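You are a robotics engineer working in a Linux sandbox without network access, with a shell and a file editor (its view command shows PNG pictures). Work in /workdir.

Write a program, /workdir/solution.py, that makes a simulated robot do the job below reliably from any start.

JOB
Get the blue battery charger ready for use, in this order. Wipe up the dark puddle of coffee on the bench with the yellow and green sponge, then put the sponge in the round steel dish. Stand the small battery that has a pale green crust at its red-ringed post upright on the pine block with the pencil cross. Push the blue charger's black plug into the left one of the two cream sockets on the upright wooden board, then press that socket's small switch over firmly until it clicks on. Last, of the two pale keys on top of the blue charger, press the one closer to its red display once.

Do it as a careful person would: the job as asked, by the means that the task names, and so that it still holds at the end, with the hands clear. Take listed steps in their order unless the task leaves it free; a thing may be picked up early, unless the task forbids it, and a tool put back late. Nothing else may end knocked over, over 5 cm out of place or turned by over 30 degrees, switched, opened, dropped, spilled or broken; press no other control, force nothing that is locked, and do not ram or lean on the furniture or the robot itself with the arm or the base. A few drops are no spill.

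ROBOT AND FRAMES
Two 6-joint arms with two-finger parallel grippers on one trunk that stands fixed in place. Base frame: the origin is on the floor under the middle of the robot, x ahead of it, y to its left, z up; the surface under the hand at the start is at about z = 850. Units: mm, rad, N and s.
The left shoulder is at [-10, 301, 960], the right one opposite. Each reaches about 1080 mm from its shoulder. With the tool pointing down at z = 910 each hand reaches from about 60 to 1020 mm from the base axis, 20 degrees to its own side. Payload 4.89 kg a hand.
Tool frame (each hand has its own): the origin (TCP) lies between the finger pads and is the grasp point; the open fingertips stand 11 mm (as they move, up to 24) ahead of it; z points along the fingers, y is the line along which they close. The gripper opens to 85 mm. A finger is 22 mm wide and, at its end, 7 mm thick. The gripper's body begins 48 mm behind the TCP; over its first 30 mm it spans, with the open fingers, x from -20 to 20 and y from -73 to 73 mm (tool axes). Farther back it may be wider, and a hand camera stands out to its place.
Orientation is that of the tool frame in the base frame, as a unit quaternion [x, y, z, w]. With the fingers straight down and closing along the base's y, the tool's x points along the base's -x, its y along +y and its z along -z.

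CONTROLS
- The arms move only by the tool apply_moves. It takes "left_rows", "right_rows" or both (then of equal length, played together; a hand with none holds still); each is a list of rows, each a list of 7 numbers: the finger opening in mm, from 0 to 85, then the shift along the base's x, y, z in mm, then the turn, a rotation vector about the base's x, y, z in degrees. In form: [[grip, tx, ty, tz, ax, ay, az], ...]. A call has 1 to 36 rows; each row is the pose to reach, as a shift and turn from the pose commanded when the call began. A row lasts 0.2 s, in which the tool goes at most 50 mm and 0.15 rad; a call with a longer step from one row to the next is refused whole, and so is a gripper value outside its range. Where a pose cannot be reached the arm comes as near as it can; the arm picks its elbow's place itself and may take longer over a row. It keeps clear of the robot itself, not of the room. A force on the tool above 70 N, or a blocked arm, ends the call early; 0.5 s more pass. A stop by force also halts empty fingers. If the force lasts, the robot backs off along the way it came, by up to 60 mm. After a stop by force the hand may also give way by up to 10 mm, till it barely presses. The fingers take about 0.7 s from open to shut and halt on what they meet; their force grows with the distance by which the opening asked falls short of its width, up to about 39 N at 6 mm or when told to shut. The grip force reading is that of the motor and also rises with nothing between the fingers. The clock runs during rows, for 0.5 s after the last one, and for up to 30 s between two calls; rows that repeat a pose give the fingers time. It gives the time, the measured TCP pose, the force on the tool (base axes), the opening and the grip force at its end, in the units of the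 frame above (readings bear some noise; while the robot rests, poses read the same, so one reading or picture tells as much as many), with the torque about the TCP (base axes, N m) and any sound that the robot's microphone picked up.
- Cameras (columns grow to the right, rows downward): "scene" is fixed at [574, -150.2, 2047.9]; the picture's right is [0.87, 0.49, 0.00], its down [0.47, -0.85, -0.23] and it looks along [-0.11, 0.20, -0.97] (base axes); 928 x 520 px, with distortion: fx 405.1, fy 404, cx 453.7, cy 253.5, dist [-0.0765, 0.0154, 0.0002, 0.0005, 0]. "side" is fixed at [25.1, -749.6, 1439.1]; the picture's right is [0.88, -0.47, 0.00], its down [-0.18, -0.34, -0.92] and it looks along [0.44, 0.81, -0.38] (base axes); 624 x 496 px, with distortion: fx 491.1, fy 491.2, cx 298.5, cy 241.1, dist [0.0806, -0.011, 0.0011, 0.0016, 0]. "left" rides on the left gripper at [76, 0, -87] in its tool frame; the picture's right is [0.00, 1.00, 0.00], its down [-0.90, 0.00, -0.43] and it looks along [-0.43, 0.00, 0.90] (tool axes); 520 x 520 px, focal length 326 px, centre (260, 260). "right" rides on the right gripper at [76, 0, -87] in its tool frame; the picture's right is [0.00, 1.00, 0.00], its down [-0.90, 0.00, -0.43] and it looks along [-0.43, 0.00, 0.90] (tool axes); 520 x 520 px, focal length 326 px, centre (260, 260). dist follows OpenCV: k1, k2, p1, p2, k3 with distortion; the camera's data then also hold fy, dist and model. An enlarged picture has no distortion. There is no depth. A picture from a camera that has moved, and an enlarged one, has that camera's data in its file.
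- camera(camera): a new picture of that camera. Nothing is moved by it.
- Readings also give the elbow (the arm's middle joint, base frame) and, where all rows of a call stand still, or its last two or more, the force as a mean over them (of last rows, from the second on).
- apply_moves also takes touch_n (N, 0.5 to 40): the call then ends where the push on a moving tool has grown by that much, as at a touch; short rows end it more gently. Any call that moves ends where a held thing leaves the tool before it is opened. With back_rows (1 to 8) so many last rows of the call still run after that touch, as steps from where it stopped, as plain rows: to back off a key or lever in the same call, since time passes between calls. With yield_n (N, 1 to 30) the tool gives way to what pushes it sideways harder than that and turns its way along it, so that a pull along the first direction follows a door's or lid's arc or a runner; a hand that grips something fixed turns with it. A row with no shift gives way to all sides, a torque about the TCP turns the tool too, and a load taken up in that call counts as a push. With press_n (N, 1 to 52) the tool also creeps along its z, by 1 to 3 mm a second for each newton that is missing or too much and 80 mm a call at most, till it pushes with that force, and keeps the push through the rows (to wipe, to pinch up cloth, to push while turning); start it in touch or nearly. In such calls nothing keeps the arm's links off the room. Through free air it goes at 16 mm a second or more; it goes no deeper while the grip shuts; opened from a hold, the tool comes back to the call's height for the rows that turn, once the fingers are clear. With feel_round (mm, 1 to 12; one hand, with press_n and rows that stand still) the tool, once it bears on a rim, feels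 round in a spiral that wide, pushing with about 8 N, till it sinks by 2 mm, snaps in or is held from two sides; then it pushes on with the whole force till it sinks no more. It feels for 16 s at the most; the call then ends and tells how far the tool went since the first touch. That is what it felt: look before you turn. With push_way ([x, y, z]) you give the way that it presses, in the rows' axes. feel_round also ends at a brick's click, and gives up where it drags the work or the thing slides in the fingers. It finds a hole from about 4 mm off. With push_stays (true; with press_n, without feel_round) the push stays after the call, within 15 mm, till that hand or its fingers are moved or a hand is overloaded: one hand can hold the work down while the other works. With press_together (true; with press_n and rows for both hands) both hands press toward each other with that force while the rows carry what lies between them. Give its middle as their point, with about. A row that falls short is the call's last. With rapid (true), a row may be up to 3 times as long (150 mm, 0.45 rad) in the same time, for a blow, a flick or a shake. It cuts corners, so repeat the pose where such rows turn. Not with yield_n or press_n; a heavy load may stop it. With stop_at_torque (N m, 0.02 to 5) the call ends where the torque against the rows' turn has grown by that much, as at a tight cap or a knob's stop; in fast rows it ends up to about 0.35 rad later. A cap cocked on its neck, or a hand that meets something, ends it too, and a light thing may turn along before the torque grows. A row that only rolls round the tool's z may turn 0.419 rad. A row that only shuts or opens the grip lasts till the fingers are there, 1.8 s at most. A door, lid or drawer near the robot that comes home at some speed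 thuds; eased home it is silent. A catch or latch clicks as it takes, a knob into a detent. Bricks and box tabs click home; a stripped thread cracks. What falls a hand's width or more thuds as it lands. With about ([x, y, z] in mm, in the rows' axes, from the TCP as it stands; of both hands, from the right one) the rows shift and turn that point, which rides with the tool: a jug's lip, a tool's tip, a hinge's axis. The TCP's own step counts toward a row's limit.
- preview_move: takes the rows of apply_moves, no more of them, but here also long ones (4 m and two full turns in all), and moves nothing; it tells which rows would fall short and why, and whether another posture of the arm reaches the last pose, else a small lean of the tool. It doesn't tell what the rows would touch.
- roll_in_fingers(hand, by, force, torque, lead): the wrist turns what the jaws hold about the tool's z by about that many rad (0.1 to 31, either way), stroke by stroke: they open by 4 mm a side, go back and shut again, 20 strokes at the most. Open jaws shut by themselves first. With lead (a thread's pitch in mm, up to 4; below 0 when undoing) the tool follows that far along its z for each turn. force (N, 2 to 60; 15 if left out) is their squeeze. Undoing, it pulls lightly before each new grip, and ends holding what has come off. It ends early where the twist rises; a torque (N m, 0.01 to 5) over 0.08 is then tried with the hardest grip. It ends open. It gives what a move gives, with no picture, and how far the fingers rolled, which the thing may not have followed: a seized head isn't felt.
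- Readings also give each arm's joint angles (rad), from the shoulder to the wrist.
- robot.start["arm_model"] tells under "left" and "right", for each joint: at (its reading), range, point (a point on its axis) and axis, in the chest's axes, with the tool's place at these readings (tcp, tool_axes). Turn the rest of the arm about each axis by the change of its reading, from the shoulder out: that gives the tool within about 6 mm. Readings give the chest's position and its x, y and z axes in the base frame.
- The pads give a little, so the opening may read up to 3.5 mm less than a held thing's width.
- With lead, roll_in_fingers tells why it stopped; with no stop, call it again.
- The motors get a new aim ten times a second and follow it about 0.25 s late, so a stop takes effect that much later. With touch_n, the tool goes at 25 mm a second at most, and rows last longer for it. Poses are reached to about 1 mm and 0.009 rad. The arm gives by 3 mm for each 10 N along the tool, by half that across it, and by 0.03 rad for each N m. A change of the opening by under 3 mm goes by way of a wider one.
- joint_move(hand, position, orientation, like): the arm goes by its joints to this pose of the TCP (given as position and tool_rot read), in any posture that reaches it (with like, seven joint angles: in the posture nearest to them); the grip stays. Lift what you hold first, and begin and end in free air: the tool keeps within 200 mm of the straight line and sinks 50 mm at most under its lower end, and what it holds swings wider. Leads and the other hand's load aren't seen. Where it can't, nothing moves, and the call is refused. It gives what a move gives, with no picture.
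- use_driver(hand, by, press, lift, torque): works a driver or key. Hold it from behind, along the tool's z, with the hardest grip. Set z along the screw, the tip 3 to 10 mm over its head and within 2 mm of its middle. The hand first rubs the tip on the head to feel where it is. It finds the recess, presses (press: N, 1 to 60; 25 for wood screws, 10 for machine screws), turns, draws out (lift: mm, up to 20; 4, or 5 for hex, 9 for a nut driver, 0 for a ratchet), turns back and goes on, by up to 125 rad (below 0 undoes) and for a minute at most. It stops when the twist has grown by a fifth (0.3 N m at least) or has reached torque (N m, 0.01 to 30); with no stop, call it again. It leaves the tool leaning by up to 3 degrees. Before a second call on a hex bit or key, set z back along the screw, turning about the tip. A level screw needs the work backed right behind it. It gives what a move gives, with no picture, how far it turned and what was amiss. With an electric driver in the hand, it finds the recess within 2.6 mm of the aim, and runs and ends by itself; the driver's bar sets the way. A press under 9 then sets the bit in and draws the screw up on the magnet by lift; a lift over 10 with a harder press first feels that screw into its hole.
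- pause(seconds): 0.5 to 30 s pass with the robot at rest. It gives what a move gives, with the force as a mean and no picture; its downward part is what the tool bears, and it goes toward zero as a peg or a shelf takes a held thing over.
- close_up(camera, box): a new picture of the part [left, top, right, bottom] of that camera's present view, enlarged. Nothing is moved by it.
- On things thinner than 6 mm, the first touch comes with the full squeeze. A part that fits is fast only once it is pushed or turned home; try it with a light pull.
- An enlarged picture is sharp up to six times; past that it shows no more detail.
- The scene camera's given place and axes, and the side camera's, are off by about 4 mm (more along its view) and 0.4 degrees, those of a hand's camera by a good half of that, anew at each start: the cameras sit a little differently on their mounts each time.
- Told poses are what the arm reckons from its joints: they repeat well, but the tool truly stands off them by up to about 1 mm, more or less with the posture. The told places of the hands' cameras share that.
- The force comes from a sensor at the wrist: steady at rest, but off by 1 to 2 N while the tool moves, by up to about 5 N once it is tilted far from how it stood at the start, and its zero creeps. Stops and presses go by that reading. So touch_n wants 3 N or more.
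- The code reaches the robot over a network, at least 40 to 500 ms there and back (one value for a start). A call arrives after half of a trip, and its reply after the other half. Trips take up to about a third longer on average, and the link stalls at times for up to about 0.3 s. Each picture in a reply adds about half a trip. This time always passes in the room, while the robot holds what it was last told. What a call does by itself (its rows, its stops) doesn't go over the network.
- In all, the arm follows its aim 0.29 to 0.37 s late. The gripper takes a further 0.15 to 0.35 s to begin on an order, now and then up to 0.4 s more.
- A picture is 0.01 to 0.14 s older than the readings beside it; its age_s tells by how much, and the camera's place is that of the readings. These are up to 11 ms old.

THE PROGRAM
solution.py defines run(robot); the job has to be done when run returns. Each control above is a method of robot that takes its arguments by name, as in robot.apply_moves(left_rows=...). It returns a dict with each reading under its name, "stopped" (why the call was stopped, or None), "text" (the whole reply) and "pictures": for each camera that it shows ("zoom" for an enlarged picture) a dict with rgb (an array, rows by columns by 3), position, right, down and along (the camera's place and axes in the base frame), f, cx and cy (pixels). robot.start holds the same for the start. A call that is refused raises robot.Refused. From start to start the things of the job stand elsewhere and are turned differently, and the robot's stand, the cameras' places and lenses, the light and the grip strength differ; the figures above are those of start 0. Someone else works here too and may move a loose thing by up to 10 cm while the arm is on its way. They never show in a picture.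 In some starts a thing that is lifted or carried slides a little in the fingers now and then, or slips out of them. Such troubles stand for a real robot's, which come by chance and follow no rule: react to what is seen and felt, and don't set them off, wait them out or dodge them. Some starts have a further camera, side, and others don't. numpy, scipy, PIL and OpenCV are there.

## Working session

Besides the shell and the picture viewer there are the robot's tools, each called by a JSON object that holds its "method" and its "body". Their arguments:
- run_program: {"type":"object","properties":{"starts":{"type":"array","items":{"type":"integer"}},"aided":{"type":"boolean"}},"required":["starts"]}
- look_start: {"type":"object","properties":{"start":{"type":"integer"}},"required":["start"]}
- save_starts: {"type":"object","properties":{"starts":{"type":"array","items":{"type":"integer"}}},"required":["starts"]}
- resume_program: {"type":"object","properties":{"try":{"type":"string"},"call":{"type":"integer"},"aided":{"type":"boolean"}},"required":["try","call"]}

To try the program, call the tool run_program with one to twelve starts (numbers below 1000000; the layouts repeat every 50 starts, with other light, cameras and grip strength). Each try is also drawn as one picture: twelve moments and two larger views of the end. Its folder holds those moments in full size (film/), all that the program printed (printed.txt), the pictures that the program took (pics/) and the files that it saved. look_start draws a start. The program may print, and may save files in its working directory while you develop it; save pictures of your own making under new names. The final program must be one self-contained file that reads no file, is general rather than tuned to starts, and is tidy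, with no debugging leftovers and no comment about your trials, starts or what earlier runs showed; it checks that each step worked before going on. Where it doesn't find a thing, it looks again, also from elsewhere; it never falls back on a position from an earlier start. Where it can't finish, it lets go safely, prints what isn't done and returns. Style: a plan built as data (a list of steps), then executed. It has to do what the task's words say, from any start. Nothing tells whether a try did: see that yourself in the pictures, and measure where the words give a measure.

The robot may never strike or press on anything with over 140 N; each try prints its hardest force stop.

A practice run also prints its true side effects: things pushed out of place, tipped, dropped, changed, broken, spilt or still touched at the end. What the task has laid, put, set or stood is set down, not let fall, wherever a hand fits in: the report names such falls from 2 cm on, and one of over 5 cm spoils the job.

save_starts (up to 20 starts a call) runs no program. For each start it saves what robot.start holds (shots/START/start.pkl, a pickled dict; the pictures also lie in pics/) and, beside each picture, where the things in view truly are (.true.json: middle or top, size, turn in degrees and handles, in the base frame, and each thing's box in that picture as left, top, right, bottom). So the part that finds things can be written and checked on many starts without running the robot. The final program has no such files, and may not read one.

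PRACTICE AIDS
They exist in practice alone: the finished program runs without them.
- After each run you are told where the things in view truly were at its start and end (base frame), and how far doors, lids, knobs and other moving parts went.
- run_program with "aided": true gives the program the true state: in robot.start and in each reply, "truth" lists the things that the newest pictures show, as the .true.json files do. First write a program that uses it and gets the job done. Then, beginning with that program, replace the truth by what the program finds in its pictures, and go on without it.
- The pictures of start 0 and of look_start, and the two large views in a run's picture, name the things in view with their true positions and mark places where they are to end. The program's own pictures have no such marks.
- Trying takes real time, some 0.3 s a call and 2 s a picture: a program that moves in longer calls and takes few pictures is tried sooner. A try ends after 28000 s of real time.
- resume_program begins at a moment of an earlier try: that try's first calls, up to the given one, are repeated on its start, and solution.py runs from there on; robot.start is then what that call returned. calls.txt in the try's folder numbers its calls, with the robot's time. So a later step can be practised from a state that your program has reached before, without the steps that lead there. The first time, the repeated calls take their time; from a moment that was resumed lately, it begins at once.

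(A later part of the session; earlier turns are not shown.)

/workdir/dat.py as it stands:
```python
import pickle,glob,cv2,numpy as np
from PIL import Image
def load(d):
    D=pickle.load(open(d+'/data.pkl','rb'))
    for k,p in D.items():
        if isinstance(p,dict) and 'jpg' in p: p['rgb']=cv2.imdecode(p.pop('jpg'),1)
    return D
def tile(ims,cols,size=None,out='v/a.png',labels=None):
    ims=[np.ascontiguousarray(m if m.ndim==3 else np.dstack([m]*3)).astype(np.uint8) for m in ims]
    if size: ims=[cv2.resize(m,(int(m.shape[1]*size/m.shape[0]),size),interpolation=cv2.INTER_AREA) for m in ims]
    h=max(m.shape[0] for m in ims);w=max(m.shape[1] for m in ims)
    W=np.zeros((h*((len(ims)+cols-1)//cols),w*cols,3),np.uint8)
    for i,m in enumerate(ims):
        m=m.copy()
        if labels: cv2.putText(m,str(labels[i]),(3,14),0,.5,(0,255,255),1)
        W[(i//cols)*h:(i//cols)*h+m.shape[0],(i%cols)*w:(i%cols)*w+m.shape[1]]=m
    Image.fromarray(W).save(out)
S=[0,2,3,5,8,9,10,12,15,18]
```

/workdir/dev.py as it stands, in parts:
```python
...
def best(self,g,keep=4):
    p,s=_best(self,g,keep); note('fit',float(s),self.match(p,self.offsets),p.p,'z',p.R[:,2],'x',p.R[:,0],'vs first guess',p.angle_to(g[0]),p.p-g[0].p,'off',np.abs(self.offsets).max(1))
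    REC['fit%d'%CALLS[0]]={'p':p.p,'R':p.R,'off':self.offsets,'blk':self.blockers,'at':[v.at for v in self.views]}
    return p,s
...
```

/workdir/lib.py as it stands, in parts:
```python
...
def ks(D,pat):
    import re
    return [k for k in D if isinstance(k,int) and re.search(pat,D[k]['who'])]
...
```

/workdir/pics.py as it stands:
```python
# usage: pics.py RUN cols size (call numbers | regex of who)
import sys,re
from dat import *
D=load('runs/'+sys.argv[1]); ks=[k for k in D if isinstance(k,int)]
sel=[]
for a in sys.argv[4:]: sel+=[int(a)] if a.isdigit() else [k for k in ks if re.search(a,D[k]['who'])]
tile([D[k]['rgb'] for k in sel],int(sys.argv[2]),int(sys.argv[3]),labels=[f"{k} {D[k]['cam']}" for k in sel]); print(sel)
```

View /workdir/runs/019_start32/film.png

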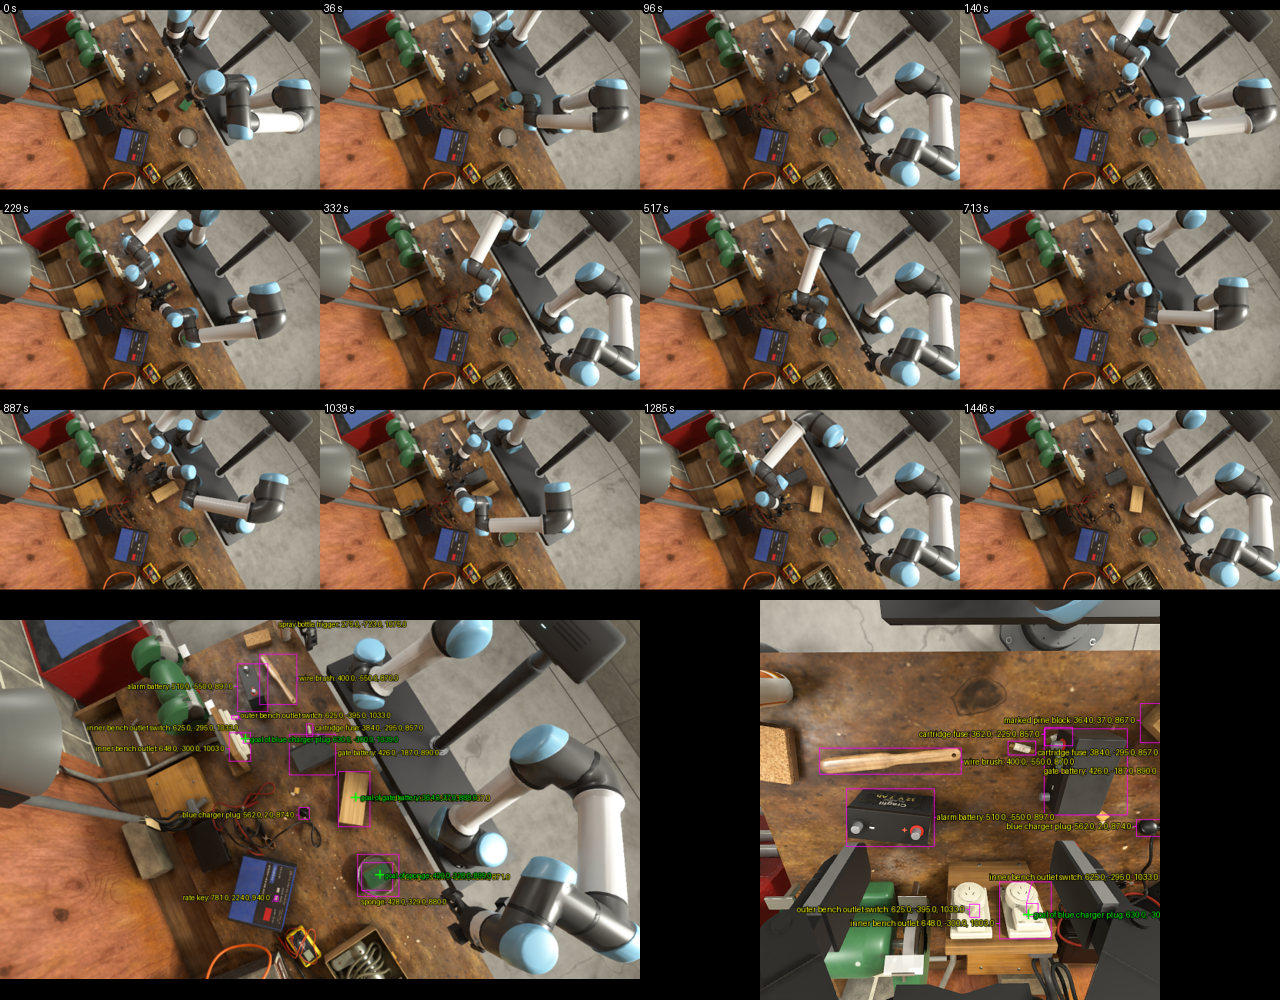

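```bash
cd /workdir && awk '/^223 /{p=1} p' runs/019_start32/log.txt | grep "STOP\|# T\|thud\|heard\|draw_plug\|# fit\|DEPTH" | grep -v "pic \|set_grip\|view_along" | sed 's/ < plug_in//; s/T\[[^]]*\]//; s/STOP stopped.*/STOP/; s/vs first guess//; s/ \[[^]]*\] off.*//; s/Trying to push the plug into the left socket//' | cut -c1-150 | head -60; python3 pics.py 019_start32 4 280 103 105 107 108 208 210 212 213
```

```text
   # fit 0.74 [0.7  0.81 0.8 ] [598.44   2.43 869.22] z [ 0.03 -0.99 -0.1 ] x [-0.93  0.   -0.36]  98.94
237 t571.7 r [569.6, 15.0, 948.9] F[0.3, 0.0, 0.0]  o84.7/0.1  draw_plug_clear < take_plug  
239 t578.7 r [569.1, 15.5, 874.2] F[0.4, 0.2, 0.5]  o31.4/0.0 {'touch_n': 5.0} feel < draw_plug_clear < take_plug  
241 t584.6 r [538.6, 67.3, 876.6] F[0.7, -0.4, -0.6]  o12.9/27.8 {'touch_n': 12.0} feel < draw_plug_clear < take_plug  
243 t589.2 r [539.2, 66.9, 966.8] F[0.3, 0.2, -0.5]  o31.4/0.0  draw_plug_clear < take_plug  
   # : the plug had to be drawn clear first.
   # fit 0.79 [0.78 0.79 0.85] [571.33  63.12 869.85] z [ 0.28 -0.95 -0.1 ] x [-0.9  -0.23 -0.36]  96.73
262 t638.3 r [532.5, 65.5, 960.9] F[0.4, 0.0, -0.1]  o85.1/0.1  draw_plug_clear < take_plug  
263 t642.2 r [540.0, 68.3, 949.5] F[0.0, -0.1, 0.1]  o85.1/0.1  draw_plug_clear < take_plug  
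265 t649.0 r [539.8, 68.4, 874.1] F[0.1, 0.1, 0.2]  o32.6/0.0 {'touch_n': 5.0} feel < draw_plug_clear < take_plug  
267 t655.1 r [488.2, 97.8, 876.2] F[0.9, -0.3, -0.3]  o12.9/27.6 {'touch_n': 12.0} feel < draw_plug_clear < take_plug  
269 t660.0 r [487.6, 97.8, 967.1] F[0.1, 0.1, -0.2]  o31.4/0.0  draw_plug_clear < take_plug  
   # : the plug had to be drawn clear first.
   # fit 0.75 [0.72 0.84 0.76] [531.04  78.09 867.02] z [ 0.1  -0.87 -0.48] x [-0.93  0.09 -0.35]  121.68
   # fit 0.59 [0.61 0.42 0.77] [ 544.83  -68.22 1010.6 ] z [-0.33 -0.55 -0.77] x [-0.4   0.82 -0.41]  7.84
   # fit 0.76 [0.79 0.86 0.5 ] [ 584.92 -301.02  983.13] z [ 0.93  0.02 -0.37] x [-0.37  0.06 -0.93]  22.47
315 t782.9 r [535.5, 80.3, 894.7] F[-0.4, 1.3, 1.8]  o35.5/24.5 {'touch_n': 4.0} feel < set_down < put_back < line_up < insert_plug STOP
   # : the plug has turned too far in the fingers.
   # fit 0.73 [0.71 0.8  0.73] [555.32  41.55 867.54] z [-0.33 -0.82 -0.47] x [-0.84  0.48 -0.24]  119.79
   # fit 0.66 [0.73 0.44 0.66] [ 545.82  -67.19 1010.52] z [-0.42 -0.55 -0.72] x [-0.46  0.81 -0.35]  0.97
   # fit 0.74 [0.8  0.78 0.41] [ 583.99 -300.31  984.85] z [ 0.68  0.01 -0.73] x [-0.73  0.08 -0.68]  47.29
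364 t908.9 r [548.9, 46.8, 892.6] F[1.7, -0.7, 2.0]  o35.9/27.9 {'touch_n': 4.0} feel < set_down < put_back < line_up < insert_plug STOP
   # : the plug has turned too far in the fingers.
   # fit 0.7 [0.7  0.76 0.63] [577.69  17.51 870.55] z [-0.34 -0.04 -0.94] x [-0.69  0.68  0.22]  162.31
   # fit 0.65 [0.65 0.64 0.7 ] [ 544.52  -67.83 1010.27] z [-0.13 -0.44 -0.89] x [-0.45  0.83 -0.35]  1.68
   # fit 0.75 [0.76 0.89 0.53] [ 582.76 -300.18  986.08] z [ 0.99 -0.02 -0.15] x [-0.15 -0.01 -0.99]  8.42
   # fit 0.77 [0.8  0.88 0.5 ] [ 583.39 -300.25  986.56] z [ 1.    0.01 -0.02] x [-0.02 -0.   -1.  ]  1.22
   # DEPTH False
   # : the pins did not go into the slots.
   # fit 0.7 [0.69 0.83 0.58] [ 584.4  -300.52  982.47] z [ 0.83  0.04 -0.56] x [-0.56  0.06 -0.83]  34.35
439 t1101.6 r [588.8, 19.1, 893.9] F[-0.5, 0.7, 2.6]  o35.5/24.4 {'touch_n': 4.0} feel < set_down < put_back < line_up < insert_plug STOP
   # : the plug has turned too far in the fingers.
   # fit 0.72 [0.72 0.78 0.66] [589.25   2.5  870.04] z [-0.32  0.07 -0.94] x [-0.79  0.54  0.31]  168.57
   # fit 0.75 [0.8  0.66 0.65] [ 544.31  -67.34 1011.18] z [ 0.18 -0.31 -0.93] x [-0.45  0.82 -0.36]  1.56
   # fit 0.75 [0.75 0.9  0.56] [ 583.31 -299.93  986.58] z [ 1.    0.01 -0.02] x [-0.02 -0.01 -1.  ]  1.23
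   # DEPTH False
   # : the pins did not go into the slots.
   # fit 0.75 [0.77 0.86 0.51] [ 582.36 -300.86  984.52] z [ 0.82  0.01 -0.57] x [-0.57  0.03 -0.82]  34.98
506 t1276.8 r [592.0, 2.2, 894.8] F[-0.7, 0.4, 2.3]  o35.5/23.9 {'touch_n': 4.0} feel < set_down < put_back < line_up < insert_plug STOP
   # : the plug has turned too far in the fingers.
   # fit 0.79 [0.82 0.8  0.62] [590.57  -1.93 872.98] z [-0.24  0.05 -0.97] x [-0.8   0.56  0.22]  173.76
   # fit 0.74 [0.79 0.66 0.67] [ 545.08  -67.62 1010.87] z [ 0.18 -0.3  -0.94] x [-0.47  0.81 -0.35]  0.82
   # fit 0.74 [0.74 0.89 0.49] [ 583.39 -299.46  986.5 ] z [ 1.    0.01 -0.01] x [-0.01 -0.   -1.  ]  0.68
   # DEPTH False
   # : the pins did not go into the slots.
565 t1434.1 r [583.0, -11.3, 922.4] F[-0.8, -3.6, -1.4]  o36.3/26.3 {'touch_n': 4.0} feel < set_down < put_back < let_go STOP
[103, 105, 107, 108, 208, 210, 212, 213]
```

View /workdir/v/a.png

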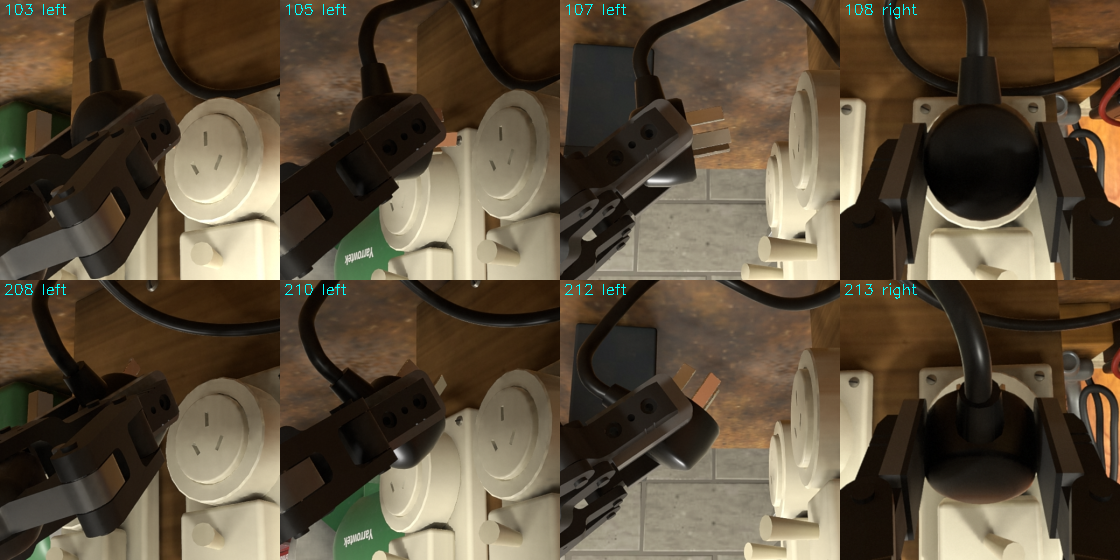

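```bash
cd /workdir && ls runs/019_start32/film; awk '/^417 /{p=1} /^430 /{p=0} p' runs/019_start32/log.txt | grep -v "pic " | sed 's/ < plug_in//; s/STOP stopped.*/STOP/' | cut -c1-170;  awk '/^311 /{p=1} /^364 /{p=0} p' runs/019_start32/log.txt | grep -v "pic \|set_grip" | sed 's/ < plug_in//; s/STOP stopped.*/STOP/; s/T\[[^]]*\]//' | cut -c1-130 | head -40; python3 - <<'E'
from lib import *
D=load('runs/019_start32'); K=[k for k in D if isinstance(k,int)]
sel=[2,68]+[k for k in ks(D,'look < measure_lying_plug')][:7]
ims=[]
for k in sel:
    ims.append(D[k]['rgb'])
tile(ims[:1]+ims[2:],4,300,labels=sel[:1]+sel[2:])
E
```

```text
00_0s.png
01_36s.png
02_96s.png
03_140s.png
04_229s.png
05_332s.png
06_517s.png
07_713s.png
08_887s.png
09_1039s.png
10_1285s.png
11_1446s.png
417 t1038.6 l [592.1, -178.6, 1054.1] F[-1.9, -0.1, 1.8] T[0.23, -0.19, 0.15] o85.1/0.1  travel_to_any < view_along < measure_held_plug < line_up < insert_plug  
   # fit 0.77 [0.8  0.88 0.5 ] [ 583.39 -300.25  986.56] z [ 1.    0.01 -0.02] x [-0.02 -0.   -1.  ] vs first guess 1.22 [0.02 0.5  0.03] off [1.04 1.35 1.46 0.16]
   # AIM [ 630.03 -300.21  986.07]
420 t1042.6 r [588.3, -301.3, 997.1] F[0.5, -2.5, -0.9] T[0.42, 0.12, 0.38] o35.9/26.2  ease_pins_in < insert_plug  
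421 t1043.7 r [589.8, -301.2, 998.2] F[0.6, -2.6, -1.5] T[0.47, 0.09, 0.43] o35.9/25.7  ease_pins_in < insert_plug  
422 t1044.9 r [591.1, -301.4, 998.2] F[-0.6, -2.5, -1.2] T[0.43, 0.1, 0.4] o35.9/25.4  ease_pins_in < insert_plug  
423 t1046.0 r [591.2, -301.3, 998.3] F[-3.4, -3.7, -1.3] T[0.38, 0.1, 0.33] o35.9/25.5  ease_pins_in < insert_plug  
424 t1063.3 r [592.5, -301.6, 997.8] F[-6.3, -3.4, 1.0] T[0.41, 0.12, 0.41] o35.9/25.1 {'press_n': 16.0, 'push_way': [1, 0, 0], 'feel_round': 2.0} push < ease_pins_in < i
   TEXT t: 1063.3 | the right tool went since the first touch: [1.4, -0.4, -0.7]
   # DEPTH False
425 t1066.2 r [563.2, -302.2, 996.5] F[2.7, -2.9, -1.0] T[0.38, 0.06, 0.37] o35.9/25.2  insert_plug  
   # Trying to push the plug into the left socket: the pins did not go into the slots.
426 t1068.0 r [563.2, -302.2, 996.6] F[2.5, -2.9, -0.9] T[0.38, 0.02, 0.36] o35.9/25.7 {'seconds': 1.0} recover  
427 t1069.6 l [591.6, -178.8, 1054.4] F[-1.5, -0.7, 1.8] T[0.27, -0.14, 0.08] o85.1/0.1  set_grip < recover  
   # STATE insert_plug call 427 t 1069.6
428 t1074.7 l [359.6, 439.5, 1260.4] F[0.0, 0.0, 0.1] T[-0.02, 0.02, -0.03] o85.1/0.0  park < make_way < line_up < insert_plug  
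429 t1076.0 r [563.8, -301.1, 998.7] F[2.1, -3.1, -1.3] T[0.4, 0.01, 0.38] o35.9/25.8  line_up < insert_plug  
   # fit 0.76 [0.79 0.86 0.5 ] [ 584.92 -301.02  983.13] z [ 0.93  0.02 -0.37] x [-0.37  0.06 -0.93] vs first guess 22.47 [ 0.98  
313 t773.8 l [360.7, 439.9, 1260.6] F[-0.3, -1.1, 0.2]  o85.1/0.0  park < put_back < line_up < insert_plug  
314 t779.3 r [535.2, 80.3, 936.1] F[-0.8, 0.6, 0.7]  o35.5/24.3  travel_to_any < put_back < line_up < insert_plug  
315 t782.9 r [535.5, 80.3, 894.7] F[-0.4, 1.3, 1.8]  o35.5/24.5 {'touch_n': 4.0} feel < set_down < put_back < line_up < insert_plu
317 t787.5 r [562.9, 81.2, 980.6] F[-1.5, 0.9, 0.2]  o64.4/0.2  set_down < put_back < line_up < insert_plug  
   # Trying to push the plug into the left socket: the plug has turned too far in the fingers.
319 t791.4 r [562.9, 81.3, 980.5] F[-1.4, 1.2, 0.5]  o85.1/0.1 {'seconds': 1.0} recover  
   # STATE take_plug call 321 t 794.5
322 t796.9 r [530.4, 79.9, 1119.4] F[0.3, 0.0, -0.5]  o85.1/0.0  travel_to_any < measure_lying_plug < take_plug  
324 t801.3 r [523.4, -81.0, 1038.9] F[-0.6, -0.9, -0.4]  o85.1/0.0  travel_to_any < view_along < measure_lying_plug < take_plug  
326 t805.4 r [501.6, 47.9, 1006.9] F[0.5, -1.0, -0.2]  o85.1/0.0  travel_to_any < view_along < measure_lying_plug < take_plug  
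328 t809.5 r [536.2, 127.9, 991.6] F[0.2, -0.4, 0.4]  o85.1/0.1  travel_to_any < view_along < measure_lying_plug < take_plug  
   # fit 0.73 [0.71 0.8  0.73] [555.32  41.55 867.54] z [-0.33 -0.82 -0.47] x [-0.84  0.48 -0.24] vs first guess 119.79 [  1.77 -1
330 t816.8 r [339.6, -419.4, 1260.4] F[0.4, 0.3, 0.0]  o85.1/0.0  park < take_plug  
331 t821.0 l [500.6, 87.6, 948.3] F[-2.1, 0.7, 1.9]  o85.1/0.1  grasp_plug < take_plug  
   # SHIFT [-0.3   1.65 -1.29]
334 t825.8 l [513.2, 81.1, 913.7] F[-1.4, 0.8, 1.7]  o31.4/0.0  grasp_plug < take_plug  
335 t829.0 l [526.0, 72.7, 878.3] F[-1.1, 0.4, 2.1]  o31.4/0.0 {'touch_n': 6.0} feel < grasp_plug < take_plug  
337 t834.5 l [526.3, 72.7, 1013.5] F[-1.3, 0.4, 0.8]  o12.9/27.9  rise < take_plug  
   # STATE hand_over call 337 t 834.5
338 t837.5 l [526.0, -27.8, 1021.8] F[-0.8, 2.0, 1.8]  o12.9/27.8  hand_over  
339 t840.9 r [385.6, -102.0, 1145.9] F[1.1, -3.5, -0.9]  o85.1/0.0  travel_to_any < view_along < measure_held_plug < hand_over  
341 t845.0 r [544.9, -141.4, 1130.0] F[-1.1, -0.7, -0.2]  o85.1/0.0  travel_to_any < view_along < measure_held_plug < hand_over  
   # fit 0.66 [0.73 0.44 0.66] [ 545.82  -67.19 1010.52] z [-0.42 -0.55 -0.72] x [-0.46  0.81 -0.35] vs first guess 0.97 [ 1.68 -1
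344 t853.4 r [605.9, -71.6, 1088.0] F[-2.5, 1.8, 1.3]  o85.1/0.1  grasp_plug < hand_over  
   # SHIFT [-2.08  0.55  1.15]
347 t858.1 r [581.0, -67.7, 1060.2] F[-2.2, 1.9, 1.3]  o54.4/0.1  grasp_plug < hand_over  
348 t861.4 r [557.0, -63.5, 1030.1] F[-2.3, 1.6, 1.2]  o54.4/0.0 {'touch_n': 6.0} feel < grasp_plug < hand_over  
351 t869.0 l [478.6, -5.1, 1094.5] F[-1.4, 1.1, 2.0]  o31.8/0.0  plug_in  
353 t875.4 l [359.7, 440.0, 1259.9] F[-0.3, -0.3, 0.5]  o85.1/0.1  park  
   # STATE insert_plug call 353 t 875.4
354 t882.0 r [562.5, -300.1, 997.3] F[1.7, -2.5, -1.6]  o36.3/27.7  line_up < insert_plug  
355 t886.9 l [457.2, -167.1, 1077.2] F[-2.4, 1.3, 2.7]  o85.1/0.1  travel_to_any < view_along < measure_held_plug < line_up < inse
357 t889.4 l [497.1, -137.2, 1077.3] F[-2.9, 0.7, 2.5]  o85.1/0.1  travel_to_any < view_along < measure_held_plug < line_up < inse
359 t892.4 l [591.6, -177.4, 1055.9] F[-1.8, -0.4, 1.7]  o85.1/0.1  travel_to_any < view_along < measure_held_plug < line_up < ins
   # fit 0.74 [0.8  0.78 0.41] [ 583.99 -300.31  984.85] z [ 0.68  0.01 -0.73] x [-0.73  0.08 -0.68] vs first guess 47.29 [ 0.62  
362 t898.9 l [359.8, 439.3, 1259.4] F[0.4, -0.2, 0.3]  o85.1/0.0  park < put_back < line_up < insert_plug  
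363 t905.3 r [548.7, 46.0, 935.0] F[1.6, -0.5, 0.9]  o36.3/27.4  travel_to_any < put_back < line_up < insert_plug  
```

View /workdir/v/a.png

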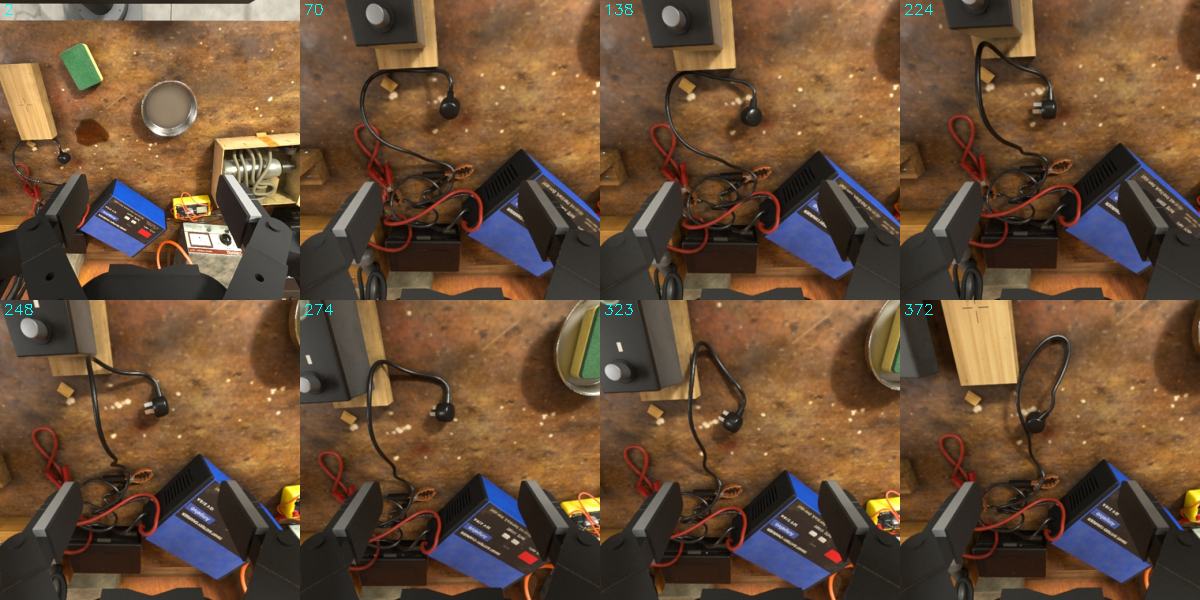

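```bash
cd /workdir && ls && wc -l src/*
```

```text
__pycache__
build.sh
dat.py
dev.py
ed.py
ex1.py
ex2.py
ex3.py
ex4.py
exp1.py
ins.py
lib.py
lib0.py
mkplugs.py
mkset.py
mkviews.py
mont.py
pics
pics.py
resume.py
runs
shots
show_truth.py
solution.py
src
src_016
start0
t1.py
t10.py
t11.py
t12.py
t13.py
t14.py
t15.py
t16.py
t17.py
t18.py
t19.py
t2.py
t20.py
t21.py
t22.py
t23.py
t24.py
t25.py
t26.py
t27.py
t28.py
t29.py
t3.py
t4.py
t5.py
t6.py
t7.py
t8.py
t9.py
t_kin.py
v
views.pkl
   253 src/a_core.py
   220 src/b_view.py
   243 src/c_find.py
   189 src/d_plug.py
   116 src/e_fixed.py
   166 src/f_room.py
   261 src/g_job.py
   244 src/h_steps.py
   468 src/i_power.py
    41 src/z_run.py
  2201 total
```

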